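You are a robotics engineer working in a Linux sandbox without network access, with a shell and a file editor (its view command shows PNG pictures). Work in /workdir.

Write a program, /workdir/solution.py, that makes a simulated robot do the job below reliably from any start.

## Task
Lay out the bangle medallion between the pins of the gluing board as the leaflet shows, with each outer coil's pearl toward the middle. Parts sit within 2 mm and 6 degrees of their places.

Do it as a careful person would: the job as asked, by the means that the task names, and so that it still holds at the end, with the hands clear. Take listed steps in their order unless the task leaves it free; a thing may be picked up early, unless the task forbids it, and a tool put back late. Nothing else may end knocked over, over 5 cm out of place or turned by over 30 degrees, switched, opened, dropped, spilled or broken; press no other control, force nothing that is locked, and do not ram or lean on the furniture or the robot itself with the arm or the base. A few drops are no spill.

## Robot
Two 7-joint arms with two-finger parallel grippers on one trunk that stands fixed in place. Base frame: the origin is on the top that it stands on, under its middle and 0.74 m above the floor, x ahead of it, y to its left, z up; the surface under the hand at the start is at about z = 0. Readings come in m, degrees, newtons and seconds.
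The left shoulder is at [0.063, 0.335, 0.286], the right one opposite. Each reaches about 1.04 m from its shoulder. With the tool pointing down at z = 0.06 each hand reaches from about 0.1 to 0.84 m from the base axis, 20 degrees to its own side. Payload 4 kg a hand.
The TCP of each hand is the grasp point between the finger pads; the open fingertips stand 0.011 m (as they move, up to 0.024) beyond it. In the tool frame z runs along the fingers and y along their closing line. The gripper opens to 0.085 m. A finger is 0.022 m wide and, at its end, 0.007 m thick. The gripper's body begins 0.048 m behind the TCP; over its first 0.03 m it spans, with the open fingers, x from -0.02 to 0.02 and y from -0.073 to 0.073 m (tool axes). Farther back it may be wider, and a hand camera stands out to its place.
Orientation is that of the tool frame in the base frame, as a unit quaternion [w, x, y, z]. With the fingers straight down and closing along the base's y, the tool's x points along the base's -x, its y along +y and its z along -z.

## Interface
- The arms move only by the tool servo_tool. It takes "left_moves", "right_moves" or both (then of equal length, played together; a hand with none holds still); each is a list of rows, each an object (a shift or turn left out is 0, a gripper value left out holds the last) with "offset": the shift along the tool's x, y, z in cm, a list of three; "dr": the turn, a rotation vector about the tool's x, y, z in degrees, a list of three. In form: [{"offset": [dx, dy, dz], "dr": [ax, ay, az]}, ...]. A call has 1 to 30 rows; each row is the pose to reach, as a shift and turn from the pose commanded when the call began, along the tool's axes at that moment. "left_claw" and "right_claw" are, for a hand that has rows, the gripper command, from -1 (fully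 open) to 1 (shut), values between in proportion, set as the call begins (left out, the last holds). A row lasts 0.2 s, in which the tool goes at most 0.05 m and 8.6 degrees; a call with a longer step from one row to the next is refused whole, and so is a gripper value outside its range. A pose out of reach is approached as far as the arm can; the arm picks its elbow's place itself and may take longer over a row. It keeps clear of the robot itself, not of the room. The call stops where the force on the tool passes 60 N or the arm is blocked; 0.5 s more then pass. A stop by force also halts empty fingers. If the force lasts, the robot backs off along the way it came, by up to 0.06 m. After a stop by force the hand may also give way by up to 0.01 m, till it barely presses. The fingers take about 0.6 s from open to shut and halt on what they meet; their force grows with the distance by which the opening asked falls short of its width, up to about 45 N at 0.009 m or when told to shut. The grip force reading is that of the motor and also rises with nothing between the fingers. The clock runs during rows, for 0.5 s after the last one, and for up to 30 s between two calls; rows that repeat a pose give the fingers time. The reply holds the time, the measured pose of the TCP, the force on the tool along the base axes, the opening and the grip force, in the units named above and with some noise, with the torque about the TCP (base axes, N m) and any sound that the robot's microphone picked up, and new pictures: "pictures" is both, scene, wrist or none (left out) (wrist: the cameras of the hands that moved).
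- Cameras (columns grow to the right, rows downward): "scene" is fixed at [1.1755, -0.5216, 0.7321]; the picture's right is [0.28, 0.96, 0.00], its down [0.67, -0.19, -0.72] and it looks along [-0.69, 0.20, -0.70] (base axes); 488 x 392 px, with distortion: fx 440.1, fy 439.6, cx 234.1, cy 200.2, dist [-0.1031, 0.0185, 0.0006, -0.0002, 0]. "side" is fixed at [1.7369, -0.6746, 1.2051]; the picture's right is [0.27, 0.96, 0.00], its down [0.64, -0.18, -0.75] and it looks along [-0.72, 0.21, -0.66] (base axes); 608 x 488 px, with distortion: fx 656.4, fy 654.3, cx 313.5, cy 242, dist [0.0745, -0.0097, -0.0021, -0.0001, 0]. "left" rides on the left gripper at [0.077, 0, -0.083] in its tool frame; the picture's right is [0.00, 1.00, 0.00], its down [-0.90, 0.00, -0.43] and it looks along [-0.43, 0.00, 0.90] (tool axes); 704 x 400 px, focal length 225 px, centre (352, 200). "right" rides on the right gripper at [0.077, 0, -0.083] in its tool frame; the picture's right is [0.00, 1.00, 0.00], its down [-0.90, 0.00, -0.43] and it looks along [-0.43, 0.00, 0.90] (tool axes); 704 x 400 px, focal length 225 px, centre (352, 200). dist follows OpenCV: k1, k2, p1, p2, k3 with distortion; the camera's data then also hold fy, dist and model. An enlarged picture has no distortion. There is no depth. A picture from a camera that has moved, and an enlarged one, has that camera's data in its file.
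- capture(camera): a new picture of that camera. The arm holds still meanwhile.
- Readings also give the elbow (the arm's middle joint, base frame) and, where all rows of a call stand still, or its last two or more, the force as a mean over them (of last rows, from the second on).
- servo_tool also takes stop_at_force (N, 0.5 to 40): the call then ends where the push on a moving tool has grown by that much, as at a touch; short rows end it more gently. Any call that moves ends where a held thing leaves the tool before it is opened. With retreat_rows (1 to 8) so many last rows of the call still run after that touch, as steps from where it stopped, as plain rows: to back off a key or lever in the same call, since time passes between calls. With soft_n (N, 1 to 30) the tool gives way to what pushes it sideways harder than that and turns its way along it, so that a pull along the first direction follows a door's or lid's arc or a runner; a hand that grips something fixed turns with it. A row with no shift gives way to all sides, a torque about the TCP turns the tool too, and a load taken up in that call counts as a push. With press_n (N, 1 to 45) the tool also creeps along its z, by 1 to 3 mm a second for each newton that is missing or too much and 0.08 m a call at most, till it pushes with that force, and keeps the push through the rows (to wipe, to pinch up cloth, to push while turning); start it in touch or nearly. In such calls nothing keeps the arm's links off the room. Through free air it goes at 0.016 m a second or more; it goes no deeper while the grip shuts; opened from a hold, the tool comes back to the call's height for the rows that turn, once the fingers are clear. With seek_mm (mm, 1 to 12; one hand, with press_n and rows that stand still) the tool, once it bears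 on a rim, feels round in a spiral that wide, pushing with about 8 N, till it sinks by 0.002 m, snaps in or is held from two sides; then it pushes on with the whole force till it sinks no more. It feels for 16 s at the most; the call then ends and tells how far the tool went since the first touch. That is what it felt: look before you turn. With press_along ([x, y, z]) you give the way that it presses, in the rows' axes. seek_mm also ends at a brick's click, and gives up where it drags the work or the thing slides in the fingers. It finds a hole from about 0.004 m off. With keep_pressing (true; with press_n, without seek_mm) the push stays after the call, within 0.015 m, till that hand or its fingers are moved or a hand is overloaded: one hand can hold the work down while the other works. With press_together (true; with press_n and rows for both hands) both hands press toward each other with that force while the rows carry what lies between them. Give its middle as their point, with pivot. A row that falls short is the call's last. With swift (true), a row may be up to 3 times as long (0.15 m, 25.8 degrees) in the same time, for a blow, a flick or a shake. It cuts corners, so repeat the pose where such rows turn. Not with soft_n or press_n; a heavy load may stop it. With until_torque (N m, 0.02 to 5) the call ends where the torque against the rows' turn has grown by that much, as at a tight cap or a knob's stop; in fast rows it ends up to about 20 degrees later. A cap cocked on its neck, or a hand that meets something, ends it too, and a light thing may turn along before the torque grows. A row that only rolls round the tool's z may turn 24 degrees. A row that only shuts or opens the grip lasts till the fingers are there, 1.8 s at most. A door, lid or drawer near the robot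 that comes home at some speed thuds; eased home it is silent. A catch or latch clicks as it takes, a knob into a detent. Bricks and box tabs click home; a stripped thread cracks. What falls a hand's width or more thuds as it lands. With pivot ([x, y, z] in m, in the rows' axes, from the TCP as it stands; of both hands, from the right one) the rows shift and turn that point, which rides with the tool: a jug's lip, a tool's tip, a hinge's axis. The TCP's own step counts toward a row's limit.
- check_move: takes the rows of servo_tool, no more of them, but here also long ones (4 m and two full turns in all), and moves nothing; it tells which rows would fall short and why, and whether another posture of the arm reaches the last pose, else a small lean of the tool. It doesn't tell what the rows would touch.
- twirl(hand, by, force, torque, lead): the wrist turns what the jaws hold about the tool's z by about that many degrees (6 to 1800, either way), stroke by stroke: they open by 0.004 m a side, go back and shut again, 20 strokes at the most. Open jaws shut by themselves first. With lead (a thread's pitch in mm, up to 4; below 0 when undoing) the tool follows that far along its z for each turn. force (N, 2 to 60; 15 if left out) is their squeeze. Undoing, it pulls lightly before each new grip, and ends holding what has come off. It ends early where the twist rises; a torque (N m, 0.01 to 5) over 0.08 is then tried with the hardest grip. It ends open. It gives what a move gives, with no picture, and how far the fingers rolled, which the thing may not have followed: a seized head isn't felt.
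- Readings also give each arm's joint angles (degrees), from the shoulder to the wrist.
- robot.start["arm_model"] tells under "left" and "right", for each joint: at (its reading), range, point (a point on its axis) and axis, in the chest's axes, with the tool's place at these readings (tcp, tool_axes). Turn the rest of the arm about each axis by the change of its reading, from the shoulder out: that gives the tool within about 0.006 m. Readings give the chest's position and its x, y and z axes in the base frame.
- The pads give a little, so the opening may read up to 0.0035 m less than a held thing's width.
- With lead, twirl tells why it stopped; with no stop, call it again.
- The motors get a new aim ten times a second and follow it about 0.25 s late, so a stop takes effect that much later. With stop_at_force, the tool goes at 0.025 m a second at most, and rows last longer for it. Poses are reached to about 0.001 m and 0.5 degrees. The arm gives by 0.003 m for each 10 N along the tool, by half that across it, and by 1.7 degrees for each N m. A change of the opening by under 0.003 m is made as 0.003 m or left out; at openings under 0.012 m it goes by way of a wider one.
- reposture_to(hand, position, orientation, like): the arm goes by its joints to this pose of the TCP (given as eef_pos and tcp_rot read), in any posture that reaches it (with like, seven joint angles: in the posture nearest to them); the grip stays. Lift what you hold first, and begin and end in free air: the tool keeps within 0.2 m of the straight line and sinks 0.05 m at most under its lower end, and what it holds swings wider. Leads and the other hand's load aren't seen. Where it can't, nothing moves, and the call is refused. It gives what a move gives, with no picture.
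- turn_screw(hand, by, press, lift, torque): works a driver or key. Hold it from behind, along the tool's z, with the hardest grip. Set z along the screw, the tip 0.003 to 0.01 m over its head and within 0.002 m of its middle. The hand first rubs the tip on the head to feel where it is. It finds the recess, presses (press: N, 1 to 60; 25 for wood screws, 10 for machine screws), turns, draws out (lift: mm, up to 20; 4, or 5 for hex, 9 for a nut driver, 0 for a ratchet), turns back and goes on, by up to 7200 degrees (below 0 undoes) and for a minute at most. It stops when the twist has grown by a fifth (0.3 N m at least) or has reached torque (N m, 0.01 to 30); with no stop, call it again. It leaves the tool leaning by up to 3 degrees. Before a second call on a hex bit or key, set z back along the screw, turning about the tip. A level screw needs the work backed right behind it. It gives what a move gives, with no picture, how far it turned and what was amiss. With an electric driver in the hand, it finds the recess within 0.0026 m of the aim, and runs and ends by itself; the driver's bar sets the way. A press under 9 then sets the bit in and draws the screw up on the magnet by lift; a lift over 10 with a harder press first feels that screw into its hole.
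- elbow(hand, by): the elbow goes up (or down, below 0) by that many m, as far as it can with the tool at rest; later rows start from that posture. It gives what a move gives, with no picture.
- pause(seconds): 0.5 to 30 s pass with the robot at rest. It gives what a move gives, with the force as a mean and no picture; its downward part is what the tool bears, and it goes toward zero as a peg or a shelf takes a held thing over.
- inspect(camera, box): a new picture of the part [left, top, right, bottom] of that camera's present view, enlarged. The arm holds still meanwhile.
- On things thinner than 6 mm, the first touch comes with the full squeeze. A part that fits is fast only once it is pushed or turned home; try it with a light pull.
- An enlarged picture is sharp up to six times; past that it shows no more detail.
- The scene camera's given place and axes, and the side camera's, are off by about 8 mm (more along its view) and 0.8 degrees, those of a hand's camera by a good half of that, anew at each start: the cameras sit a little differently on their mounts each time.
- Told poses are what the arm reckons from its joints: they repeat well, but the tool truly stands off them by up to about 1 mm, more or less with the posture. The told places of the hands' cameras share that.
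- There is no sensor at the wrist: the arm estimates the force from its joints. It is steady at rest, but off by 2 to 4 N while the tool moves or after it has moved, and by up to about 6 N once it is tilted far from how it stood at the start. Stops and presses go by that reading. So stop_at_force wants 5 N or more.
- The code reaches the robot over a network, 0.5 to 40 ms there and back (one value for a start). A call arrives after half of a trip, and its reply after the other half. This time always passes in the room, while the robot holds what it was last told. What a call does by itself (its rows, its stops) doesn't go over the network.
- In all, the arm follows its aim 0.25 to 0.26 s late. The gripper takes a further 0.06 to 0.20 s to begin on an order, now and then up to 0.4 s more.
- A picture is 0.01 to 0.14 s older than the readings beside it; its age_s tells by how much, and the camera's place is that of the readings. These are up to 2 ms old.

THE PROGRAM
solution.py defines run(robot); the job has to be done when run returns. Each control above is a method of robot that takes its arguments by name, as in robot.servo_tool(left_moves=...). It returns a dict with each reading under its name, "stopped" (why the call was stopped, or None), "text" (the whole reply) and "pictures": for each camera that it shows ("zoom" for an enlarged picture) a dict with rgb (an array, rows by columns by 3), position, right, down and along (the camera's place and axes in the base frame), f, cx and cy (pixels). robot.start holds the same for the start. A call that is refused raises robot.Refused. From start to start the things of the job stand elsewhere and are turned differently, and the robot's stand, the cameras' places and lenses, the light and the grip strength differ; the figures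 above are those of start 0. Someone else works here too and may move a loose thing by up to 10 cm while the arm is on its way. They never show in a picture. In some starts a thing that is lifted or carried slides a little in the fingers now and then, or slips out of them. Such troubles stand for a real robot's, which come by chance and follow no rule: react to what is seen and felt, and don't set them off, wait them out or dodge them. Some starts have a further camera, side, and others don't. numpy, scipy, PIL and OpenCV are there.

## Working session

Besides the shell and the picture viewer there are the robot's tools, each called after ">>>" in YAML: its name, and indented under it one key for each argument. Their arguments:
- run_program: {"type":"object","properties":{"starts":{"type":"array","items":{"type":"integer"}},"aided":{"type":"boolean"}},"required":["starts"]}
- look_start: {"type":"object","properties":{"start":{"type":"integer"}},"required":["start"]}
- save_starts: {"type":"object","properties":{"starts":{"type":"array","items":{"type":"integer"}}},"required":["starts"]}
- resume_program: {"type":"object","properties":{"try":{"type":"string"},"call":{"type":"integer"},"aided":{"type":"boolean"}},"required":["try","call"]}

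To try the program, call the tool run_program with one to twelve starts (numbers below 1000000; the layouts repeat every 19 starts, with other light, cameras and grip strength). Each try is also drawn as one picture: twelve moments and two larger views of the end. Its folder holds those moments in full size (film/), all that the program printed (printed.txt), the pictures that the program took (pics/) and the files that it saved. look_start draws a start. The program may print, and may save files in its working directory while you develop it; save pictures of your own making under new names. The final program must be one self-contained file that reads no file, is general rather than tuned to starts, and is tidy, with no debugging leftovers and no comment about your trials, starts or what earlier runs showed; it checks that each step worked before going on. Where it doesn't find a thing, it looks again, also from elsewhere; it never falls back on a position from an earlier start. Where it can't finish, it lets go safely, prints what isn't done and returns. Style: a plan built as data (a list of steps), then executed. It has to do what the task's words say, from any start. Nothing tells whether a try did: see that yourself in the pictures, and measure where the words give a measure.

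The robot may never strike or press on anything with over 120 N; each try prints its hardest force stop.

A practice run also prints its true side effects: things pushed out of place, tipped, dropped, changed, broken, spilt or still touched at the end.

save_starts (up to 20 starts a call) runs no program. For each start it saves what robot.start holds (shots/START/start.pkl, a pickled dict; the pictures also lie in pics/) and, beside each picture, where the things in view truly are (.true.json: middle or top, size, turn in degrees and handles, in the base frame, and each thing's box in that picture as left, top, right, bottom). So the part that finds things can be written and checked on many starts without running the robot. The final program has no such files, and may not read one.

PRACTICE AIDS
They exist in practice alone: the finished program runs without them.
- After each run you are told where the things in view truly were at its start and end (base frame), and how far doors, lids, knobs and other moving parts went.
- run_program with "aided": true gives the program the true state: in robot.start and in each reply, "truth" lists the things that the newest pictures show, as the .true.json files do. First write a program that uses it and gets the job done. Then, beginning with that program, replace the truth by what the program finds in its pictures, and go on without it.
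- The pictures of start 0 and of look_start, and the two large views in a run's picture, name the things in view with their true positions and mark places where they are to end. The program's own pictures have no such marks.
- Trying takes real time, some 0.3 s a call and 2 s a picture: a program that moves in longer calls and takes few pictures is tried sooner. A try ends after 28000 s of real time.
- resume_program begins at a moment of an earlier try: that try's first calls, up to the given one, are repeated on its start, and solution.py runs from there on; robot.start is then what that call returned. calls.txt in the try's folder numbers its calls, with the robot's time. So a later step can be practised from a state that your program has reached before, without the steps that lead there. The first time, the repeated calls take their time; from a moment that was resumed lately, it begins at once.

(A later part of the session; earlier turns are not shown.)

```bash
cd /workdir; cat src/50_arm.py src/60_ground.py src/70_plan.py
```

```text
# ---------------------------------------------------------------- the arm

WIDEST = 85.0
PAD_HALF = 11.0
LENS = np.array([77.0, 0, -83])      # the camera's place in the tool frame
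WRIST = np.array([0, 0, -309.5])
WRIST_RANGE = (251.0, 722.0)         # from the shoulder
UPPER_ARM, FOREARM = 420.8, 314.5
MOST_BEND = 113.0                    # of the wrist
TWIST_RANGE = (30.0, 322.0)          # heading less the arm's bearing; the last joint's stops lie outside it
ELBOW_ROOM = 90.0                    # how far the elbow may stand beside the arm's upright plane
PICTURE = np.array([704, 400])
LOOK_HEIGHT = 330.0                  # above all that stands on the table
SQUEEZES = (3.0, 6.5)                # how far the opening asked falls short of a width: at first, and for a weak grip


def tool_pose(position, heading, tilt=0.0):
    """Fingers down and the camera looking toward the heading; a tilt above 0 swings the fingers that way."""
    return level(position, heading) @ about(Y, 180 - np.asarray(tilt, float))


def heading_of(tool):
    return bearing(tool[..., :2, 1]) - 90


def fingertip(opening):
    """How far the fingertips stand beyond the TCP; they swing on links 57 mm long."""
    return np.sqrt(57.15 ** 2 - (opening / 2 - 5.3) ** 2) - 32.4


class Arm:
    def __init__(self, robot, side):
        self.robot, self.side, self.reply = robot, side, robot.start
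        self.creep = []         # the camera's told places since that reply; they show how the arm has crept
        shoulder = np.array(robot.start["arm_model"][side]["point"][1])
        self.shoulder = 1000 * (shoulder + robot.start["chest position"])
        self.mount, self.cast = np.eye(4), 0.0
        self.aim = self.tool    # the commanded pose, drawn a little toward the measured one after each move
        self.trail = []         # the last poses that the tool has passed
        self.home = None        # the joint angles of an easy posture high over the board
        self.squeeze = SQUEEZES[0]

    def reading(self, name):
        return np.array(self.reply[f"{self.side}_{name}"], float)

    @property
    def tool(self):
        turn = Rotation.from_quat(np.roll(self.reading("tcp_rot"), -1)).as_rotvec(degrees=True)
        return pose(1000 * self.reading("eef_pos") + (self.creep[-1] - self.creep[0] if self.creep else 0), turn)

    @property
    def opening(self):
        return 1000 * float(self.reading("opening"))

    @property
    def holds(self):
        return self.reading("gripper_force") > 2

    def wrist_of(self, tool):
        return origin(tool @ pose(WRIST)) - self.shoulder

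    def twist_of(self, tool):
        return (heading_of(tool) - bearing(self.wrist_of(tool))) % 360

    def bend_of(self, tool):
        """How far the fingers point inward from the line of the forearm, with the elbow up."""
        wrist, fingers = self.wrist_of(tool), tool[..., :3, 2]
        cosine = (length(wrist) ** 2 + FOREARM ** 2 - UPPER_ARM ** 2) / (2 * length(wrist) * FOREARM)
        forearm = np.arctan2(length(wrist[..., :2]), -wrist[..., 2]) - np.arccos(np.clip(cosine, -1, 1))
        return np.degrees(forearm - np.arctan2((fingers * toward(bearing(wrist))).sum(-1), -fingers[..., 2]))

    def tool_at(self, joints):
        """The tool's pose at these joint angles."""
        model = {name: np.array(value) for name, value in self.robot.start["arm_model"][self.side].items()}
        frame = pose(1000 * np.array(self.robot.start["chest position"]))
        for turn, point, axis in zip(joints - model["at"], 1000 * model["point"], model["axis"]):
            frame = frame @ pose(point, turn * axis) @ pose(-point)
        return frame @ pose(1000 * model["tcp"], turn_of(model["tool_axes"].T))

    def spans(self, tool):
        wrist = self.wrist_of(tool)
        return (length(wrist) > WRIST_RANGE[0]) & (length(wrist) < WRIST_RANGE[1]) & (length(wrist[..., :2]) > 200)

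    def strain(self, tool):
        """How awkward the poses are for the arm; infinite for those out of its reach."""
        twist, bend, stretch = self.twist_of(tool), self.bend_of(tool), length(self.wrist_of(tool))
        cost = (((twist - 180) / 110) ** 6 + (lean_of(tool) / 12) ** 2 + np.maximum(-bend, 0)
                + np.maximum(WRIST_RANGE[0] + 37 - stretch, 0) / 6 + np.maximum(stretch - WRIST_RANGE[1] + 30, 0) / 6)
        reached = self.spans(tool) & (twist > TWIST_RANGE[0]) & (twist < TWIST_RANGE[1]) & (bend < MOST_BEND)
        return np.where(reached, cost, np.inf)

    def path(self, start, goal, pace):
        """Poses in a line from start to goal, turning the way round that the last joint allows."""
        swing = self.twist_of(goal) - self.twist_of(start) + wrapped(
            bearing(self.wrist_of(goal)) - bearing(self.wrist_of(start)))
        leans = [inverse(level(origin(end), heading_of(end))) @ end for end in (start, goal)]
        shift, bend = origin(goal - start), turn_of(inverse(leans[0]) @ leans[1])
        count = int(max(length(shift) / pace, (abs(swing) + length(bend)) / 8)) + 1
        share = np.arange(1, count + 1) / count
        return (level(origin(start) + np.outer(share, shift), heading_of(start) + share * swing)
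                @ leans[0] @ pose(turn=np.outer(share, bend)))

    def rows(self, poses):
        steps = inverse(self.aim) @ poses
        return {f"{self.side}_moves": [{"offset": (offset / 10).tolist(), "dr": turn.tolist()}
                                       for offset, turn in zip(origin(steps), turn_of(steps))]}

    def follow(self, poses, opening=None, **options):
        """Run through the poses; False if something stopped the arm."""
        if opening is not None:
            options[f"{self.side}_claw"] = float(np.clip(1 - 2 * opening / WIDEST, -1, 1))
        for part in np.array_split(poses, len(poses) // 24 + 1):
            self.reply, self.creep = self.robot.servo_tool(**self.rows(part), **options), []
            passed = part[:length(origin(part - self.tool)).argmin() + 1]
            self.trail = [*self.trail, *passed][-5:]
            error = inverse(part[-1]) @ self.tool
            if self.reply["stopped"] or length(origin(error)) > 6:
                self.aim = self.tool
                return False
            self.aim = part[-1] @ pose(0.35 * origin(error), 0.35 * turn_of(error))
        return True

    def move(self, goal, pace=40.0, **options):
        if not self.follow(self.path(self.aim, goal, pace), **options):
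            raise Setback(f"the arm stopped short ({self.reply['stopped'] or 'out of reach'})")

    def sweep(self, goal, pace=40.0, **options):
        """Move through free air in stages. A turn of the hand swings the elbow out toward the walls: raise it again."""
        poses = self.path(self.aim, goal, pace)
        for stage in np.array_split(poses, len(poses) // 13 + 1):
            self.move(stage[-1], pace, **options)
            elbow = 1000 * self.reading("elbow") - self.shoulder
            if abs(elbow @ toward(bearing(self.wrist_of(self.tool)) + 90)) > ELBOW_ROOM:
                self.reply = self.robot.elbow(hand=self.side, by=0.15)

    def lift(self, height):
        if origin(self.tool)[2] < height - 2:
            self.move(raised(self.tool, height - origin(self.tool)[2]), pace=15)

    def park(self):
        self.lift(LOOK_HEIGHT)
        out = (origin(self.tool) - self.shoulder) * [1, 1, 0]
        self.move(pose(290 * unit(out) - out) @ self.tool)

    def straighten(self):
        """If the wrist has bent over to its other side, where it can't turn as planned, go up and back to home."""
        if self.reading("joint angles")[5] > 0:
            return
        for _ in range(10):
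            if origin(self.tool)[2] < LOOK_HEIGHT - 20:
                self.follow(self.path(self.aim, raised(self.aim, LOOK_HEIGHT - origin(self.aim)[2]), 15))
        self.lift(LOOK_HEIGHT - 20)
        # On the way the fingers pass through the line of the forearm, so the arm is folded to keep them off the walls.
        folded = np.array([self.home[0], 5, self.home[2], 115, 0, 15, self.home[6]])
        for goal in (folded, self.home):
            start = self.reading("joint angles")
            way = np.linspace(start, goal, int(np.abs(goal - start).sum() / 4) + 2)[1:]
            self.aim = self.tool
            self.follow(np.array([self.tool_at(joints) for joints in way]))

    def lower(self, goal):
        """Go gently to a pose below; False if the hand met something on the way."""
        if origin(self.tool - goal)[2] > 20:
            self.move(raised(goal, 16), pace=15)
        if self.follow(self.path(self.aim, goal, 4), stop_at_force=7):
            self.settle(goal)
        return length(origin(self.tool - goal)) < 2

    def settle(self, goal):
        """Work off the small error that a move leaves, as long as nothing pushes back; whether the tool is near."""
        for _ in range(6):
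            error = origin(self.tool - goal)
            if (length(error[:2]) < 0.45 and abs(error[2]) < 0.7) or length(self.reading("wrist_force")) > 7:
                break
            self.move(goal)
        return apart(self.tool, goal) < 0.8

    def set_opening(self, opening):
        self.follow(np.array([self.aim] * 4), opening)

    def grasp(self, width, force):
        """Shut the fingers on a thing of that width, and further if they press with less than that force."""
        self.set_opening(width - self.squeeze)
        if self.reading("gripper_force") < force:
            self.set_opening(width - SQUEEZES[1])
            if self.holds:
                self.squeeze = SQUEEZES[1]

    def look(self, centre=None, radius=0.0):
        """A picture from the hand, enlarged to show a ball about the centre if one is given."""
        if centre is None:
            picture = self.robot.capture(camera=self.side)["pictures"][self.side]
        else:
            seen = origin(inverse(self.tool @ pose(LENS, -25.5 * Y) @ about(Z, 90) @ self.mount) @ pose(centre))
            scale = 224.6 / max(seen[2], 20)
            half = PICTURE / 2 / np.clip(PICTURE[1] / 2 / (scale * radius), 1, 6)
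            middle = np.clip(PICTURE / 2 + scale * seen[:2], half, PICTURE - half)
            box = [int(round(edge)) for edge in (*(middle - half), *(middle + half))]
            picture = self.robot.inspect(camera=self.side, box=box)["pictures"]["zoom"]
        self.creep.append(1000 * np.array(picture["position"]))
        return View({**picture, "position": origin(self.tool @ pose(LENS)) / 1000}, self.mount, self.cast)

    def viewpoint(self, target, distance, heading, tilt=0.0, ahead=0.0):
        """The tool pose whose camera has the target at that distance, that many degrees ahead of the fingers' way."""
        sight = origin(about(Y, -np.asarray(ahead, float)) @ pose(np.multiply.outer(distance, Z)))
        return tool_pose(target, heading, tilt) @ pose(-LENS - sight)


# ---------------------------------------------------------------- obstacles

LEAFLET_SIZE = (193.0, 420.0, 265.0)    # depth, width and height as it stands
LEAFLET_PRINT = 400.0                   # the width of what is printed on it
LEAFLET_SLOPE = np.tan(np.radians(60))
WORK_HALF = 450.0                       # parts are sought this far from the board


class Relief:
    """A height map of what stands about a centre, each thing widened by a margin."""
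    HALF = 650

    def __init__(self, centre, margin):
        self.corner, self.margin = np.asarray(centre)[:2] - self.HALF, margin
        self.heights = np.zeros((2 * self.HALF, 2 * self.HALF), np.float32)

    def add(self, frame, reach, height):
        """Raise the map to height(x, y), a function of the frame's coordinates, within reach of its origin."""
        middle, reach = origin(frame)[:2] - self.corner, reach + self.margin + 2
        low, high = np.clip([middle - reach, middle + reach], 0, 2 * self.HALF).astype(int)
        local = apply(inverse(level(origin(frame), yaw_of(frame))),
                      lattice(np.arange(low[0], high[0]), np.arange(low[1], high[1]), [0]) + [*self.corner, 0])
        window = self.heights[low[0]:high[0], low[1]:high[1]]
        np.maximum(window, height(local[:, 0], local[:, 1]).reshape(window.shape), out=window)

    def add_post(self, frame, radius, height):
        self.add(frame, radius, lambda x, y: (np.hypot(x, y) < radius + self.margin) * (origin(frame)[2] + height))

    def add_block(self, frame, half, height):
        self.add(frame, np.hypot(*half), lambda x, y: (origin(frame)[2] + height) * (
            (np.abs(x) < half[0] + self.margin) & (np.abs(y) < half[1] + self.margin)))

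    def add_leaflet(self, front, doubt):
        depth, width, height = LEAFLET_SIZE
        ahead, reach = 2 + 5 * self.margin, width / 2 + (3 + doubt / 2) * self.margin
        self.add(front, np.hypot(depth + ahead, reach), lambda x, y: np.clip(
            (ahead - x) * LEAFLET_SLOPE, 0, height + ahead) * ((x > -depth - ahead) & (np.abs(y) < reach)))

    def gap(self, frames, points):
        """For each frame, the least height of its points over the map."""
        placed = apply(frames, points)
        cells = np.clip(np.rint(placed[..., :2] - self.corner).astype(int), 0, 2 * self.HALF - 1)
        return (placed[..., 2] - self.heights[cells[..., 0], cells[..., 1]]).min(-1)


def box_skin(spacing, *spans):
    points = lattice(*(np.linspace(low, high, int((high - low) / spacing) + 2) for low, high in spans))
    return points[((points == points.min(0)) | (points == points.max(0))).any(1)]


HAND_BODY = np.vstack([
    box_skin(22, (30, 100), (-20, 20), (-118, -77)), box_skin(22, (30, 78), (-50, 50), (-165, -130)),
    box_skin(22, (-60, -30), (-25, 25), (-130, -80)),
    *(45 * toward(np.arange(0, 360, 30.0)) + depth * Z for depth in range(-340, -70, 22))])


def hand_skin(closed, opened):
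    """Points on the hand, in the tool frame, that cover its fingers from one opening to the other."""
    tip, pad = fingertip(closed), (-PAD_HALF, PAD_HALF)
    finger = np.vstack([box_skin(3, pad, (closed / 2, opened / 2 + 7), (tip - 7, tip)),
                        box_skin(5, pad, (closed / 2, opened / 2 + 7), (-20, tip - 10)),
                        box_skin(4, (-8, 8), (opened / 2 + 10, opened / 2 + 13.5), (-20, tip - 7)),
                        box_skin(14, (-14, 14), (closed / 2, opened / 2 + 24), (-40, -20)),
                        box_skin(20, (-20, 20), (closed / 2, opened / 2 + 33), (-60, -40)),
                        box_skin(20, (-20, 20), (0, min(opened / 2 + 43, 73)), (-100, -60))])
    return np.vstack([finger, finger * [1, -1, 1], HAND_BODY])


def stereo_points(first, second):
    """The places of the features that two views share."""
    finder = cv2.SIFT_create(contrastThreshold=0.02)
    features = [finder.detectAndCompute(cv2.cvtColor(view.rgb, cv2.COLOR_RGB2GRAY), None) for view in (first, second)]
    if min(len(keys) for keys, _ in features) < 2:
        return np.zeros((0, 3))
    pairs = np.array([(*features[0][0][best.queryIdx].pt, *features[1][0][best.trainIdx].pt)
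                      for best, other in cv2.BFMatcher().knnMatch(features[0][1], features[1][1], 2)
                      if best.distance < 0.8 * other.distance]).reshape(-1, 4)
    rays, other_rays, base = first.rays(pairs[:, :2]), second.rays(pairs[:, 2:]), origin(second.camera - first.camera)
    normals = np.cross(rays, other_rays)
    ranges = (np.cross(base, other_rays) * normals).sum(1) / (length(normals) ** 2 + 1e-12)
    agree = np.abs((unit(np.cross(base, rays)) * other_rays).sum(1)) < 0.005
    return (origin(first.camera) + ranges[:, None] * rays)[agree & (ranges > 100) & (ranges < 800)]


def find_leaflet(points):
    """The frame of the middle of the leaning sheet's foot, x pointing out of it, and its doubt sideways; or None."""
    points = points[(points[:, 2] > 25) & (points[:, 2] < LEAFLET_SIZE[2])]
    if len(points) < 25:
        return None
    yaws = np.arange(0, 360, 0.5)
    fronts = toward(yaws) @ points.T + points[:, 2] / LEAFLET_SLOPE
    support = np.array([(np.abs(row - row[:, None]) < 5).sum(1) for row in fronts])
    best, example = np.unravel_index(support.argmax(), support.shape)
    on_sheet = np.abs(fronts[best] - fronts[best, example]) < 7
    along = points[on_sheet] @ toward(yaws[best] + 90)
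    along = along[np.abs(along - np.median(along)) < 0.75 * LEAFLET_SIZE[1]]
    if len(along) < 25:
        return None
    middle = [np.median(fronts[best, on_sheet]), (along.max() + along.min()) / 2, 0]
    return about(Z, yaws[best]) @ pose(middle), max(LEAFLET_PRINT - np.ptp(along), 0) / 2


def find_rest(view, bangle):
    """The frame of the dark bar under a bangle, x along it; None if it lies on none."""
    frames = lattice(np.arange(-90, 90, 2), np.arange(-20, 21, 2))
    frames = level([*origin(bangle)[:2], 0], frames[:, 0]) @ pose(np.outer(frames[:, 1], Y))
    left, bar, right = (
        np.nan_to_num(view.colours(apply(frames, lattice(np.arange(-39, 40, 6), across, [7]))) @ BRIGHT,
                      nan=5).mean(1) for across in ((27, 30, 36), (-23, -20, 0, 20, 23), (-27, -30, -36)))
    contrast = (left + right) / 2 - bar - np.abs(left - right) / 4
    return frames[contrast.argmax()] if contrast.max() > 0.35 else None


# ---------------------------------------------------------------- the plan

@dataclass(frozen=True, eq=False)
class Step:
    name: str
    kind: Kind
    seat: np.ndarray        # in the board's frame
    play: float             # how far it may be seen to lie beside its seat
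    rise: float = 2.0       # and how far over or under it
    keyed: bool = False     # whether its turn matters
    pinched: bool = False   # whether it is centred with the fingers once it is down
    covered: bool = False   # whether later parts hide it


DISC = CENTRE.body[0][1]
BANGLE_ROOM = 0.4       # the coils go this far outward, so that the bangles pass them freely
PLAN = [
    Step("centre piece", CENTRE, pose(), play=1.0, covered=True),
    *(Step(f"coil {n + 1}", COIL, level(SLOTS[n], SLOT_ANGLES[n] + 180) @ pose(-BANGLE_ROOM * X), play=1.0, keyed=True)
      for n in range(8)),
    *(Step(f"bangle {n + 1}", BANGLE, pose((DISC + 3 * n) * Z), play=1.8, rise=1.0, covered=n < 2) for n in range(3)),
    Step("pearl", PEARL, pose(DISC * Z), play=1.15),
    Step("hanging ring", RING, pose(POST), play=1.6),
    Step("pompom", POMPOM, pose(NEST), play=1.1, pinched=True),
]
TOLERANCES = np.array([2.0, 2.0, 6.0, 6.0])         # the task's: sideways, upward, lean and turn
LAYING = (0, 0, 0, 0.2, 0.4, 0.6, 0.6, 0.8, 1, 1)   # the lenience of each attempt at a step
MENDING = (1.3, 1, 1, 1, 1)                         # the same in the review, which only touches what is plainly amiss

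MOST_SETBACKS = 10                      # in one step
ROLL_OPENING = 15.0                     # puts the idle finger between the centre coil and the bangles
ROLL_HEIGHT = 7.5                       # over the pearl's foot, so that the finger bears on it lightly
WIDEST_TURN = 66.0                      # about a level axis, in one hold
ALL_ROUND = ((3, None), (48, 55), (48, 135), (48, 225), (48, 305))      # the slants and twists of views from all sides
CARRY_HEIGHT = 48.0                     # of the fingertips or of the foot of what they hold
APPROACHES = ((13.0, 0), (5.0, 10))     # the opening beyond the part's width as the fingers come, and its cost
RELEASE_ROOM = 4.0                      # the same as they go
LONGEST_DROP = 20.0
MARGINS = (0.6, 2.0, 5.0)               # the room about the fingers: needed, good and ample
```

```bash
cd /workdir; sed -n 1,340p src/80_job.py
```

```text
# ---------------------------------------------------------------- the work

class Job:
    def __init__(self, robot):
        self.robot = robot
        self.arm = self.board = self.leaflet = None
        self.views = []     # those of the last survey
        self.rests, self.stands, self.loose = [], [], []
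        self.fallen = []    # where a part that has left the fingers may lie
        self.laid, self.doubtful = [], set()    # steps; the doubtful ones lie only near their seats
        self.held = None    # a Part whose frame is given in the tool's
        self.grips = []     # the tool poses at which the present step has taken hold so far
        self.awkward = []   # the places at which it has found parts that it can't get at
        self.tumbled = False    # whether its part has fallen, and is one that may then lie on its side or its head
        self.pushed = False     # whether its last remedy for a caught bangle was a push
        self.handled = False    # whether a part has been moved since the review began

    # ------------------------------------------------------------ getting ready

    def prepare(self):
        """Find the board, give the work to the nearer arm, calibrate its camera and survey the table."""
        pictures = self.robot.start["pictures"].values()
        guesses = sorted((spot_board(View(picture), (400, 0), 900, 2.0) for picture in pictures), key=lambda g: -g[0])
        arms = [Arm(self.robot, side) for side in ("left", "right")]
        for _, self.board in guesses:
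            self.arm, idle = sorted(arms, key=lambda arm: length(arm.shoulder - origin(self.board)))
            try:
                idle.park()
                self.arm.lift(LOOK_HEIGHT)
                self.arm.sweep(tool_pose([*origin(self.board)[:2], LOOK_HEIGHT], self.outward() + 90))
                self.arm.home = self.arm.reading("joint angles")
                self.seek_board()
                self.calibrate()
                self.survey()
                return
            except Setback as setback:
                print(f"Getting ready: {setback}.")
        raise Setback("the work can't be made out")

    def outward(self):
        return bearing(origin(self.board) - self.arm.shoulder)

    def seek_board(self):
        """Find the board roughly. With parts on it its two ends look alike, and then the lesser turn counts."""
        for twist in (90, 270):
            self.travel(self.arm.viewpoint(origin(self.board), 330, self.outward() + twist, ahead=12), opening=WIDEST)
            score, board = spot_board(self.arm.look(), origin(self.board), 300, 1.0)
            if score > (0.3 if self.laid else 0.55):
                reverse = self.laid and abs(yaw_of(inverse(self.board) @ board)) > 90
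                self.board = board @ about(Z, 180 if reverse else 0)
                return
        raise Setback("the gluing board isn't in sight")

    def look_over_board(self):
        """Measure the board's place from above, seeking it first if it has been moved."""
        for _ in range(2):
            view = self.look_down_at(self.board, 125)
            found = view and refit_board(view, self.board, self.taken())
            if found and found.share > 0.4:
                self.board = level(origin(found.frame), yaw_of(found.frame))
                return
            self.seek_board()
        raise Setback("the board's marks can't be made out")

    def calibrate(self):
        """Look at the board from all round to learn how the camera sits on the hand."""
        arm, sightings = self.arm, []
        for twist, tilt in ((90, 0), (135, -25), (180, 0), (225, 20), (270, 0)):
            arm.sweep(arm.viewpoint(origin(self.board), 200, self.outward() + twist, tilt, 10))
            view = arm.look(origin(self.board), 85)
            found = refit_board(view, self.board)
            if found.count > 120:
                sightings.append((view.told, inverse(view.camera) @ found.frame))
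                arm.mount, self.board = solve_mount(sightings)
                patch = apply(found.frame, lattice(*[np.arange(-20, 21, 4)] * 2, [0]))
                colour = np.nanmedian(view.colours(patch[None])[0], 0)
                arm.cast = arm.cast + colour - colour.mean() - CREAM
        if len(sightings) < 4:
            raise Setback("the board's marks can't be made out")

    def survey(self):
        """Map the leaflet, the holders and the loose parts from above the board."""
        arm, middle, views, points = self.arm, origin(self.board) * [1, 1, 0], [], []
        arm.move(raised(arm.tool, 30), pace=15, opening=WIDEST)
        for twist, shifts in ((270, (-1, 1)), (90, (1, -1))):
            heading, pair = self.outward() + twist, []
            for shift in shifts:
                aside = shift * toward(self.outward())
                self.travel(arm.viewpoint(middle + 50 * aside, 400, heading))
                pair.append(arm.look())
                views.append(arm.look(middle + 200 * aside + 130 * toward(heading), 210))
            points.append(stereo_points(*pair))
        if self.leaflet is None:
            points = np.vstack(points)
            self.leaflet = find_leaflet(points[length(points[:, :2] - middle[:2]) < WORK_HALF + 100])
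        self.views, self.loose = views, [part for part in self.loose if part.traced]
        for kind in dict.fromkeys(step.kind for step in PLAN):
            missing = (sum(step.kind is kind and step not in self.laid for step in PLAN)
                       - sum(part.kind is kind for part in self.loose))
            for frame, view in islice(self.sightings(kind), max(missing, 0)):
                self.note(Part(kind, frame), view)

    def sightings(self, kind):
        """The frames at which the last survey may show a part not yet known, likeliest first, each with its view."""
        screen, given = self.relief(0), []
        finds = [(score + 0.15 * (height == BOARD_HEIGHT) + 0.1 * (height == STAND_HEIGHT), frame, view)
                 for view in self.views for height in kind.levels
                 for score, frame in spot(view, kind, level([*origin(self.board)[:2], height]), WORK_HALF, 1.25)]
        for _, frame, view in sorted(finds, key=lambda find: -find[0]):
            sight = np.linspace(origin(frame) + 25 * Z, origin(view.camera), 40)
            if (self.may_lie(frame) and self.is_new(kind, frame) and screen.gap(np.eye(4), sight) > 0
                    and all(apart(frame, other) > 14 for other in given)):
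                given.append(frame)
                yield frame, view

    def taken(self):
        """Where the parts lie, in the board's frame."""
        return [step.seat for step in self.laid] + [inverse(self.board) @ part.frame for part in self.loose]

    def may_lie(self, frame):
        """Whether a frame has the board's height just where it is over the board."""
        local = origin(inverse(self.board) @ frame)
        return (np.abs(local[:2]) < BOARD_HALF).all() == (origin(frame)[2] > BOARD_HEIGHT - 1)

    def is_new(self, kind, frame):
        """Whether a part there would be none of those known, nor a piece of one."""
        alike = {COIL: (COIL, CENTRE), PEARL: (PEARL, COIL)}.get(kind, (kind,))
        loose = [part.frame for part in self.loose if part.kind in alike]
        laid = [self.board @ step.seat for step in self.laid if step.kind in alike]
        on_top = 0.65 * kind.body[0][1] + 0.15 * lean_of(frame)
        return (all(apart(frame, other) > 0.7 * kind.radius + 12 for other in loose)
                and all(apart(frame, other) > 12 or origin(frame - other)[2] > on_top for other in laid))

    def note(self, part, view):
        """Enter a loose part, and the holder that it lies on."""
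        self.loose.append(part)
        if part.kind is PEARL and part.traced:
            self.stands = [other for other in self.stands if apart(other, part.frame) > 16]
            if abs(origin(part.frame)[2] - STAND_HEIGHT) < 2:
                self.stands.append(level([*origin(part.frame)[:2], 0]))
        rest = find_rest(view, part.frame) if part.kind is BANGLE else None
        if rest is not None:
            self.rests = [other for other in self.rests if apart(other, rest) > 40] + [rest]

    def relief(self, margin, without=None):
        relief = Relief(origin(self.board), margin)
        relief.add_block(self.board, BOARD_HALF, 0)
        relief.add_post(pose(self.arm.shoulder), 55, 0)
        for x, y, radius, height in PINS:
            relief.add_post(self.board @ pose((x, y, 0)), radius, height)
        for stand in self.stands:
            relief.add_post(stand, 14, STAND_HEIGHT)
        for rest in self.rests:
            relief.add_block(rest, (60, 25), 7)
            for side in (-1, 1):
                relief.add_block(rest @ pose(17 * side * Y), (60, 3), REST_HEIGHT)
        for part in self.loose + [Part(step.kind, self.board @ step.seat) for step in self.laid]:
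            for radius, height in part.kind.body if part is not without else ():
                relief.add_post(part.frame, radius, height)
        if self.leaflet is not None:
            relief.add_leaflet(*self.leaflet)
        return relief

    # ------------------------------------------------------------ moving about

    def travel(self, goal, **options):
        """Move through free air, by way of another pose if something stands in the straight way."""
        self.arm.straighten()
        arm, start, relief = self.arm, self.arm.tool, self.relief(2)
        widths = (arm.opening, options.get("opening", arm.opening))
        skin = hand_skin(min(widths), max(widths))
        if self.held:
            skin = np.vstack([skin, apply(self.held.frame, circle(self.held.kind.radius, 16).points)])
        room = min(6, relief.gap(start, skin) - 1, relief.gap(goal, skin) - 1)

        def clear(first, second):
            poses = arm.path(first, second, 10)
            return arm.spans(poses[:-1]).all() and relief.gap(poses, skin).min() > room

        pace = 25 if self.held else 40
        if not clear(start, goal):
            straight = arm.path(start, goal, 10)
            shifts = pose(lattice(*[np.arange(-150, 151, 50)] * 2, (0, 25, 70, 150)))
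            stops = np.concatenate([shifts @ end for end in (start, straight[len(straight) // 2], goal)])
            detours = length(origin(stops - start)) + length(origin(stops - goal)) + origin(stops)[:, 2]
            usable = arm.spans(stops) & (relief.gap(stops, skin) > room)
            stop = next((stop for stop in stops[usable][np.argsort(detours[usable])]
                         if clear(start, stop) and clear(stop, goal)), None)
            if stop is None:
                raise Setback("there is no clear way")
            arm.sweep(stop, pace)
        arm.sweep(goal, pace, **options)

    def go_over(self, frame, slant=3, twist=None):
        """Bring the camera close over a frame, as near that slant and twist as there is room for; whether there is."""
        arm = self.arm
        heading, tilt, distance = lattice(np.arange(0, 360, 10), np.arange(-50, 21, 10), (165, 200, 250, 320)).T
        tools = arm.viewpoint(origin(frame), distance, heading, tilt, np.clip(slant - tilt, 3, max(slant, 30)))
        astray = np.abs(arm.twist_of(tools) - (twist or arm.twist_of(arm.tool)))
        cost = arm.strain(tools) + distance / 25 + astray / (15 if twist else 60)
        cost[self.relief(4).gap(tools, hand_skin(30, WIDEST)) < 15] = np.inf
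        if np.isfinite(cost.min()):
            self.travel(tools[cost.argmin()], opening=WIDEST)
        return np.isfinite(cost.min())

    def look_down_at(self, frame, radius, slant=3, twist=None):
        return self.arm.look(origin(frame), radius) if self.go_over(frame, slant, twist) else None

    def hover(self, tool):
        """The pose straight above at which the hand and its load pass over the work."""
        lowest = apply(tool, hand_skin(0, 0))[:, 2].min()
        if self.held:
            lowest = min(lowest, origin(tool @ self.held.frame)[2])
        return raised(tool, max(CARRY_HEIGHT - lowest, 12))

    # ------------------------------------------------------------ choosing poses

    def releases(self, step, held, reliefs):
        """The tool poses that leave a part held like this on its seat, and their costs."""
        seats = self.board @ step.seat @ about(Z, np.arange(0, 360, 360 if step.keyed else 7.5))
        tools = seats @ inverse(held)
        skin = hand_skin(step.kind.width, step.kind.width + RELEASE_ROOM)
        drop, wary_drop = (np.maximum(1.0 - relief.gap(tools, skin), 0.4) for relief in reliefs)
        tools = raised(tools, drop)
        cost = self.arm.strain(tools) + (drop + 0.2 * wary_drop) * (2 if step.keyed else 0.2)
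        return tools, np.where(drop < LONGEST_DROP, cost, np.inf)

    def grips_on(self, part):
        """The tool poses that could take the part, were it alone, and their costs."""
        arm, kind = self.arm, part.kind
        heading, tilt, aside, depth = lattice(
            np.arange(0, 360, 5), np.arange(-55, 46, 5), np.linspace(-1, 1, 9), (0.75, 1, 1.4, 1.8)).T
        cost = 3 * aside ** 2 + 8 * np.abs(depth - 1) + np.maximum(tilt, 0) / 3
        aside, depth = aside * (PAD_HALF - 0.8 * kind.bite), depth * kind.bite
        contact = np.column_stack([aside, 0 * tilt, fingertip(kind.width) - depth])
        tools = tool_pose(origin(part.frame @ pose(kind.waist * Z)), heading, tilt) @ pose(-contact)
        cost += arm.strain(tools) + np.abs(arm.twist_of(tools) - arm.twist_of(arm.tool)) / 120
        cost += 60 * np.abs(tools[:, :3, 1] @ part.frame[:3, 2])
        for earlier in self.grips:
            cost += 8 * (apart(tools, earlier) < 30) * (np.abs(wrapped(heading - heading_of(earlier))) < 20)
        corners = apply(inverse(part.frame) @ tools, lattice([-PAD_HALF, PAD_HALF], [0], [fingertip(kind.width)]))
        usable = np.isfinite(cost + arm.strain(raised(tools, 40))) & (corners[..., 2].min(1) >= kind.lowest)
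        return tools[usable], cost[usable]

    def refusals(self, part):
        """How often the present step has found no room for the fingers at this part."""
        return sum(apart(part.frame, place) < 10 for place in self.awkward)

    def choose_grip(self, step, part):
        """The tool pose and the opening that take the part best, given what stands about it and where it has to go."""
        tools, plain_cost = self.grips_on(part)
        daring = 0.4 * min(self.refusals(part), 3)
        close, near, wide = (self.relief(margin - daring, part) for margin in MARGINS)
        least, best, width = np.inf, None, part.kind.width
        for room, surcharge in APPROACHES:
            cost, skin = plain_cost + surcharge, hand_skin(width, width + room)
            for batch in np.array_split(np.argsort(cost), len(cost) // 100 + 1):
                if not len(batch) or cost[batch[0]] >= least:
                    break
                lack = np.maximum(0.5 - close.gap(tools[batch], skin), 0)
                cost[batch] += np.where(lack > part.kind.graze, np.inf, 10 * lack)
                for relief, penalty in ((near, 5), (wide, 3)):
                    cost[batch] += np.where(relief.gap(tools[batch], skin) < 0.5, penalty, 0)
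                for index in batch[cost[batch] < least]:
                    held = inverse(tools[index]) @ part.frame
                    total = cost[index] + self.releases(step, held, (close, near))[1].min()
                    if total < least:
                        least, best = total, (tools[index], width + room)
        if best is None:
            self.awkward.append(part.frame)
            raise Setback("the fingers can't get at it")
        return best

    def choose_release(self, step):
        tools, cost = self.releases(step, self.held.frame, [self.relief(margin) for margin in MARGINS[:2]])
        cost = cost + np.abs(self.arm.twist_of(tools) - self.arm.twist_of(self.arm.tool)) / 60
        if np.isinf(cost.min()):
            raise Setback("it can't be set down as it is held")
        return tools[cost.argmin()]

    # ------------------------------------------------------------ one step

    def make_out(self, view, kind, near, doubt):
        """A loose part of this kind near a frame, at whatever height and lean it lies; or None."""
        guesses = [level([*origin(near)[:2], height]) for height in kind.levels]
        guesses = [near] + [guess for guess in guesses if self.may_lie(guess)]
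        if kind is COIL:
            guesses += list(guesses[-1] @ TUMBLES)
        fits, new = [], []
        for found in filter(None, (locate(view, kind, guess, doubt) for guess in guesses)):
            fits.append(found)
            new.append(self.is_new(kind, found.frame))
            if new[-1] and found.share > 0.93:
                break
        best = [found for found, is_new in zip(fits, new) if is_new and all(
            other.count <= found.count or apart(other.frame, found.frame) > 12 for other in fits)]
        return Part(kind, best_fit(best).frame, traced=True) if best else None

    def leads(self, step):
        """Places to seek the step's part: where it fell or was last seen, then those that a new survey shows."""
        def preference(part):
            return self.refusals(part), not part.traced, apart(part.frame, self.board @ step.seat)

        def known():
            for part in sorted((part for part in self.loose if part.kind is step.kind), key=preference):
                self.loose.remove(part)
                yield part.frame

        fallen, self.fallen = self.fallen, []
        yield from fallen or islice(known(), 1)
        self.survey()
        yield from known()
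        yield from (frame for frame, _ in islice(self.sightings(step.kind), 8))

    def seek(self, step):
        """A loose part for the step, seen from close by; or None."""
        for lead in self.leads(step):
            view = self.look_down_at(lead, step.kind.radius + 22, step.kind.slant)
            part = view and self.make_out(view, step.kind, lead, 14)
            if not part and step.kind is BANGLE and apart(lead, self.board @ step.seat) < 9:
                # In one view, the bangles below may outshine one that is caught on them.
                stacked = Part(BANGLE, lead, traced=True)
                part = self.measure(step, stacked) and stacked
            if part:
                if part.kind is PEARL and origin(part.frame)[2] < BOARD_HEIGHT - 2:
                    part.frame = self.sound(part.frame, view)
                self.note(part, view)
                return part
        return None

    def sound(self, pearl, view):
        """A pearl's frame on its stand or on the table, whichever a second, slanting view bears out."""
        other, sight = self.look_down_at(pearl, 25, 30), origin(pearl - view.camera) + PEARL.waist * Z
        for height in (STAND_HEIGHT, 0) if other else ():
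            guess = pose(sight * (height - origin(pearl)[2]) / sight[2]) @ pearl
            found = locate(other, PEARL, guess)
            if found and apart(found.frame, guess) < 3:
                return guess
        return pearl
```

```bash
cd /workdir; sed -n 341,680p src/80_job.py
```

```text
    def find(self, step):
        part = self.seek(step)
        if not part:
            raise Setback(f"no loose {step.kind.name} is in sight")
        return part

    def behold(self, kind, frame):
        """The part at about that frame, seen from where the hand is; or None."""
        return locate(self.arm.look(origin(frame @ pose(kind.waist * Z)), kind.radius + 8), kind, frame)

    def pick(self, step, part):
        arm, kind = self.arm, part.kind
        for _ in range(3):
            (grip, opening), planned = self.choose_grip(step, part), part.frame
            try:
                self.travel(self.hover(grip), opening=opening)
            except Setback:
                self.grips.append(grip)
                raise
            found = self.behold(kind, planned)
            if not found:
                part.traced = False
                raise Setback("it is no longer where it was")
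            part.frame = grounded(kind, steadied(found.frame, planned))
            if length(origin(part.frame - planned)) < 2.5 and length(turn_of(inverse(planned) @ part.frame)) < 5:
                break
        self.grips.append(pose(origin(part.frame - planned)) @ grip)
        if not arm.lower(self.grips[-1]):
            raise Setback("the fingers met something")
        arm.grasp(kind.width, kind.force)
        if not arm.holds:
            arm.set_opening(opening)
            raise Setback("the fingers closed on nothing")
        self.held = Part(kind, inverse(arm.tool) @ part.frame)
        self.loose.remove(part)
        arm.move(self.hover(arm.aim), pace=10)

    def check_hold(self):
        """See how the part sits in the fingers now. A ball may lie too dark there; the feel of it then has to do."""
        frame = self.arm.tool @ self.held.frame
        found = self.arm.holds and self.behold(self.held.kind, frame)
        if found:
            self.held.frame = inverse(self.arm.tool) @ steadied(found.frame, frame)
        elif not (self.arm.holds and self.held.kind.ball):
            raise Setback("it isn't to be seen in the fingers")

    def check_board(self, step):
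        """Measure the board's place about a seat anew, in this posture of the arm."""
        view = self.arm.look(apply(self.board, [0.7 * origin(step.seat)])[0], 85)
        curves = board_curves(view, self.board, self.taken())
        found = fit([view], curves, self.board, (1.5, 0.7, 0.15, 0.7), (2.5, 1.5, 1, 0.7))
        if found.share < 0.2:
            raise Setback("the board isn't where it was")
        self.board = level(origin(found.frame), yaw_of(found.frame))

    def place(self, step):
        arm = self.arm
        self.travel(self.hover(self.choose_release(step)))
        self.check_board(step)
        for _ in range(5):
            self.check_hold()
            goal = self.choose_release(step)
            height, turn = origin(arm.tool - goal)[2], length(turn_of(inverse(goal) @ arm.tool))
            if height < 1.5 and apart(arm.tool, goal) < 1.5 and turn < 2 and arm.settle(goal):
                break
            if height < 7:
                arm.move(raised(arm.aim, 10 - height), pace=10)
            arm.move(raised(goal, 10), pace=10)
            arm.settle(raised(goal, 10))
            if not arm.lower(goal):
                arm.move(raised(arm.tool, 8), pace=10)
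        else:
            raise Setback("it doesn't go down between the pins")
        return self.let_go(self.board @ step.seat)

    def let_go(self, landing):
        """Open the fingers and lift them; gives the part, which counts as loose at its landing place."""
        part = Part(self.held.kind, landing, traced=True)
        self.arm.set_opening(part.kind.width + RELEASE_ROOM)
        self.held = None
        self.loose.append(part)
        self.arm.move(self.hover(self.arm.aim), pace=8)
        return part

    def near_bangle(self, step, part, opening):
        """Bring the hand over a caught bangle and update its frame by the board; gives the bearing down to its seat."""
        lying = inverse(self.board) @ part.frame
        self.travel(tool_pose(origin(self.board) + 65 * Z, self.outward() + 180), opening=opening)
        self.check_board(step)
        part.frame = self.board @ lying
        return bearing(origin(self.board @ step.seat - part.frame) + 25 * part.frame[:3, 2])

    def push_bangle(self, step, part):
        """Push a bangle that leans on a pin or a coil from within, up over those below it, till it falls home."""
        arm, downhill = self.arm, self.near_bangle(step, part, CENTRE.width + 4.5)
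        lying = inverse(self.board) @ part.frame
        slack = np.sqrt(BANGLE_BORE ** 2 - (arm.opening / 2 + 7) ** 2) - PAD_HALF
        depth = max(origin(lying)[2] - BANGLE_BORE * np.sin(np.radians(lean_of(lying))) - 1, DISC + 1)
        middles = tool_pose(origin(self.board) + (depth + fingertip(arm.opening)) * Z, downhill + np.array([0, 180]))
        shift, climb = apart(lying, step.seat), max(origin(step.seat)[2] + 1 - depth, 0)
        beyond, rise = np.transpose([(-3 - shift, 0), (-shift, 0), (-shift / 2, climb / 2), (0, climb), (2.3, climb)])
        push = (pose(np.outer(slack + beyond, toward(downhill)) + np.outer(rise, Z))
                @ middles[arm.strain(middles).argmin()])
        self.travel(self.hover(push[0]))
        if arm.lower(push[0]):
            arm.follow(push[1:], stop_at_force=8)
            arm.move(raised(push[0], climb), pace=3)
        arm.move(self.hover(arm.aim), pace=8)

    def lift_bangle(self, step, part):
        """Spread the fingers inside a bangle that is caught, lift it free and set it level on its seat."""
        spread = 2 * (np.sqrt(BANGLE_BORE ** 2 - PAD_HALF ** 2) - 7)
        arm, downhill = self.arm, self.near_bangle(step, part, spread - 7)
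        seat = pose(origin(self.board @ step.seat))
        holds = tool_pose(fingertip(spread) * Z, downhill + np.array([0, 180]))
        hold = holds[arm.strain(seat @ holds).argmin()]
        depth = origin(self.board)[2] + max(origin(step.seat)[2] + 1.5, DISC + 3.5)
        grip = raised(part.frame, depth - origin(part.frame)[2]) @ about(Z, -yaw_of(part.frame)) @ hold
        self.travel(self.hover(grip))
        if arm.lower(grip):
            arm.set_opening(spread + 4)
            arm.move(raised(arm.aim, 6), pace=3)
            arm.move(raised(seat @ hold, 8), pace=3)
            arm.lower(raised(seat @ hold, 1.2))
            arm.set_opening(spread - 6)
        arm.move(self.hover(arm.aim), pace=8)

    def roll_pearl(self, step, part):
        """Roll a pearl to the middle of its coil, under the edge of one tilted fingertip."""
        arm, miss = self.arm, origin(inverse(self.board @ step.seat) @ part.frame) * [1, 1, 0]
        way = ROLL_HEIGHT * Z + np.outer(np.linspace(1, -1, 5), miss * min(1, 3.5 / length(miss)))
        edge = np.array([-PAD_HALF, ROLL_OPENING / 2 + 3.5, fingertip(ROLL_OPENING)])

        def stroke():
            return tool_pose(apply(self.board @ step.seat, way), self.outward() + 180, -32) @ pose(-edge)

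        self.travel(self.hover(stroke()[0]), opening=ROLL_OPENING)
        self.check_board(step)
        arm.move(raised(stroke()[0], 7), pace=10)
        arm.settle(raised(stroke()[0], 7))
        if arm.lower(stroke()[0]):
            arm.follow(stroke()[1:])
        arm.move(raised(arm.aim, 4), pace=1)
        arm.move(self.hover(arm.aim), pace=8)
        self.go_over(self.board @ step.seat)

    def right(self, step):
        """Bring a fallen pompom to its seat and turn it there, hold by hold, till its foot is hidden; gives it."""
        for _ in range(7):
            part, seat = self.find(step), self.board @ step.seat
            if apart(part.frame, seat) < 20:
                middle = pose(origin(part.frame) + POMPOM.waist * Z)
                views = [self.look_down_at(middle, 30, slant, twist) for slant, twist in ALL_ROUND]
                foot = find_foot(filter(None, views), origin(middle))
                if foot is None:
                    self.tumbled = False
                    return part
                lean = min(np.degrees(np.arctan2(length(foot[:2]), -foot[2])), WIDEST_TURN)
                part.frame = middle @ about(toward(bearing(foot) - 90), lean) @ pose(-POMPOM.waist * Z)
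            self.pick(step, part)
            self.place(replace(step, seat=raised(step.seat, 5))).frame = self.board @ step.seat
            self.arm.move(raised(self.arm.aim, 20), pace=10)
        raise Setback("it doesn't come to stand on its foot")

    def pinch(self, step):
        """Shut the fingers lightly about the seat from two sides; that centres a fluffy part better than sight can."""
        arm, kind = self.arm, step.kind

        def around(turn):
            middle = origin(self.board @ step.seat) + (kind.waist - 5 + fingertip(kind.width)) * Z
            return tool_pose(middle, self.outward() + turn)

        for turn in (135, 225):
            self.travel(self.hover(around(turn)), opening=kind.width + 24)
            self.check_board(step)
            if arm.lower(around(turn)):
                arm.set_opening(kind.width + 1)
                arm.set_opening(kind.width + 14)
            arm.move(self.hover(arm.aim), pace=8)
        self.go_over(self.board @ step.seat)

    def measure(self, step, part):
        """Measure a part that lies about its seat against the board; whether it is seen there."""
        if step.kind is BANGLE:
            views, guess = [], inverse(self.board) @ part.frame
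            for twist in sorted((90, 270), key=lambda twist: abs(twist - self.arm.twist_of(self.arm.tool))):
                view = self.look_down_at(self.board @ step.seat, 45, 30, twist)
                if not view:
                    return False
                self.check_board(step)
                view.told = inverse(self.board) @ view.told
                views.append(view)
            found = top_bangle(views, step.seat, guess)
        else:
            self.check_board(step)
            found = self.behold(step.kind, part.frame)
        if found:
            part.frame = self.board @ found.frame if step.kind is BANGLE else found.frame
        return bool(found)

    def attempt(self, step, lenience):
        """One try at a step; gives the part and whether it is then seen on its seat."""
        def done():
            return self.measure(step, part) and seated(step, self.board, part.frame, lenience)

        part = self.right(step) if self.tumbled else self.find(step)
        close = apart(part.frame, self.board @ step.seat) < 9
        if close and done():
            return part, True
        self.handled = True
        if close and step.kind is BANGLE:
            self.pushed = not self.pushed and apart(part.frame, self.board @ step.seat) < 4
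            (self.push_bangle if self.pushed else self.lift_bangle)(step, part)
        elif close and step.kind is PEARL:
            self.roll_pearl(step, part)
        elif not (close and step.pinched):
            self.pick(step, part)
            part = self.place(step)
        if step.pinched:
            self.pinch(step)
        part.frame = self.board @ step.seat
        return part, done()

    def recover(self):
        """Get the hand up and empty after a setback."""
        arm, held = self.arm, self.held
        trail = arm.trail[::-2]
        arm.follow(arm.path(arm.aim, raised(arm.aim, 4), 4))
        if held and not arm.holds:
            self.held, self.tumbled = None, held.kind is POMPOM
            for tool in trail:
                below = level(origin(tool @ held.frame) * [1, 1, 0])
                if all(apart(below, other) > 10 for other in self.fallen):
                    self.fallen.append(raised(below, 0 if self.may_lie(below) else BOARD_HEIGHT))
        arm.straighten()
        arm.move(self.hover(arm.aim), pace=10)
        if self.held:
            self.travel(self.hover(self.grips[-1]))
            arm.lower(raised(self.grips[-1], 0.5))
            self.let_go(arm.tool @ held.frame)

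    def work(self, step, leniences):
        """Carry out a step, judging each result by the next lenience; after a setback, take stock and start afresh."""
        self.grips, self.awkward, self.tumbled, self.pushed = [], [], False, False
        setbacks, shaken = 0, False
        while leniences and setbacks < MOST_SETBACKS:
            try:
                if shaken:
                    self.recover()
                    self.look_over_board()
                if shaken and setbacks > 1:
                    self.survey()
                shaken = False
                part, done = self.attempt(step, leniences[0])
                if done:
                    return self.enter(step, part)
                print(f"{step.name}: it doesn't lie on its seat yet.")
                leniences = leniences[1:]
            except (Setback, self.robot.Refused) as setback:
                print(f"{step.name}: {setback}.")
                setbacks, shaken = setbacks + 1, True
        self.recover()
        part = self.find(step)
        if apart(part.frame, self.board @ step.seat) > 9:
            raise Setback(f"the {step.name} can't be laid")
        self.enter(step, part)
        self.doubtful.add(step)

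    def enter(self, step, part):
        self.loose.remove(part)
        self.laid.append(step)
        self.doubtful.discard(step)

    def review(self):
        """Look at each part again and put it right if need be; whether all could be left as it was."""
        self.handled = False
        self.look_over_board()
        for step in PLAN:
            if not step.covered and step not in self.doubtful:
                self.laid.remove(step)
                self.loose.append(Part(step.kind, self.board @ step.seat, traced=True))
                self.work(step, MENDING)
        return not self.handled

    def retire(self):
        """Let go of what is held and take the hand clear of the work."""
        try:
            self.recover()
            self.travel(tool_pose([*origin(self.board)[:2], 200], self.outward() + 180), opening=WIDEST)
        except (Setback, self.robot.Refused) as setback:
            print(f"The hand can't be taken clear: {setback}.")


def steadied(frame, earlier):
    """A part's new frame, its turn averaged with the earlier one where the change is within what pictures can tell."""
    turn = yaw_of(inverse(earlier) @ frame)
    return frame @ about(Z, -turn / 2) if abs(turn) < 4.5 else frame


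def grounded(kind, frame):
    """A part's frame, brought halfway to the height that it must have if it lies flat at one of its levels."""
    misses = origin(frame)[2] - np.array(kind.levels)
    miss = misses[np.abs(misses).argmin()]
    return raised(frame, -0.5 * miss) if abs(miss) < 2 and lean_of(frame) < 3 else frame


def seated(step, board, frame, lenience):
    """Whether a part lies on its seat: within the step's own limits at lenience 0, within the task's at 1."""
    miss = inverse(board @ step.seat) @ frame
    misses = (apart(miss, pose()), abs(origin(miss)[2]), lean_of(miss), abs(yaw_of(miss)) * step.keyed)
    limits = np.array([step.play, step.rise, 4.5, 3.5])
    return bool((misses < limits + lenience * (TOLERANCES - limits)).all())


def run(robot):
    job = Job(robot)
    try:
        job.prepare()
        for step in PLAN:
            if step.kind.elusive:
                job.seek(step)
        for step in PLAN:
            job.work(step, LAYING)
        for _ in range(2):
            if job.review():
                break
    except (Setback, robot.Refused) as setback:
        print(f"Stopping: {setback}.")
    job.retire()
    left = [step.name for step in PLAN if step not in job.laid or step in job.doubtful]
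    print(f"Not done, or not seen to be: {', '.join(left)}." if left else "The medallion is laid out.")
```

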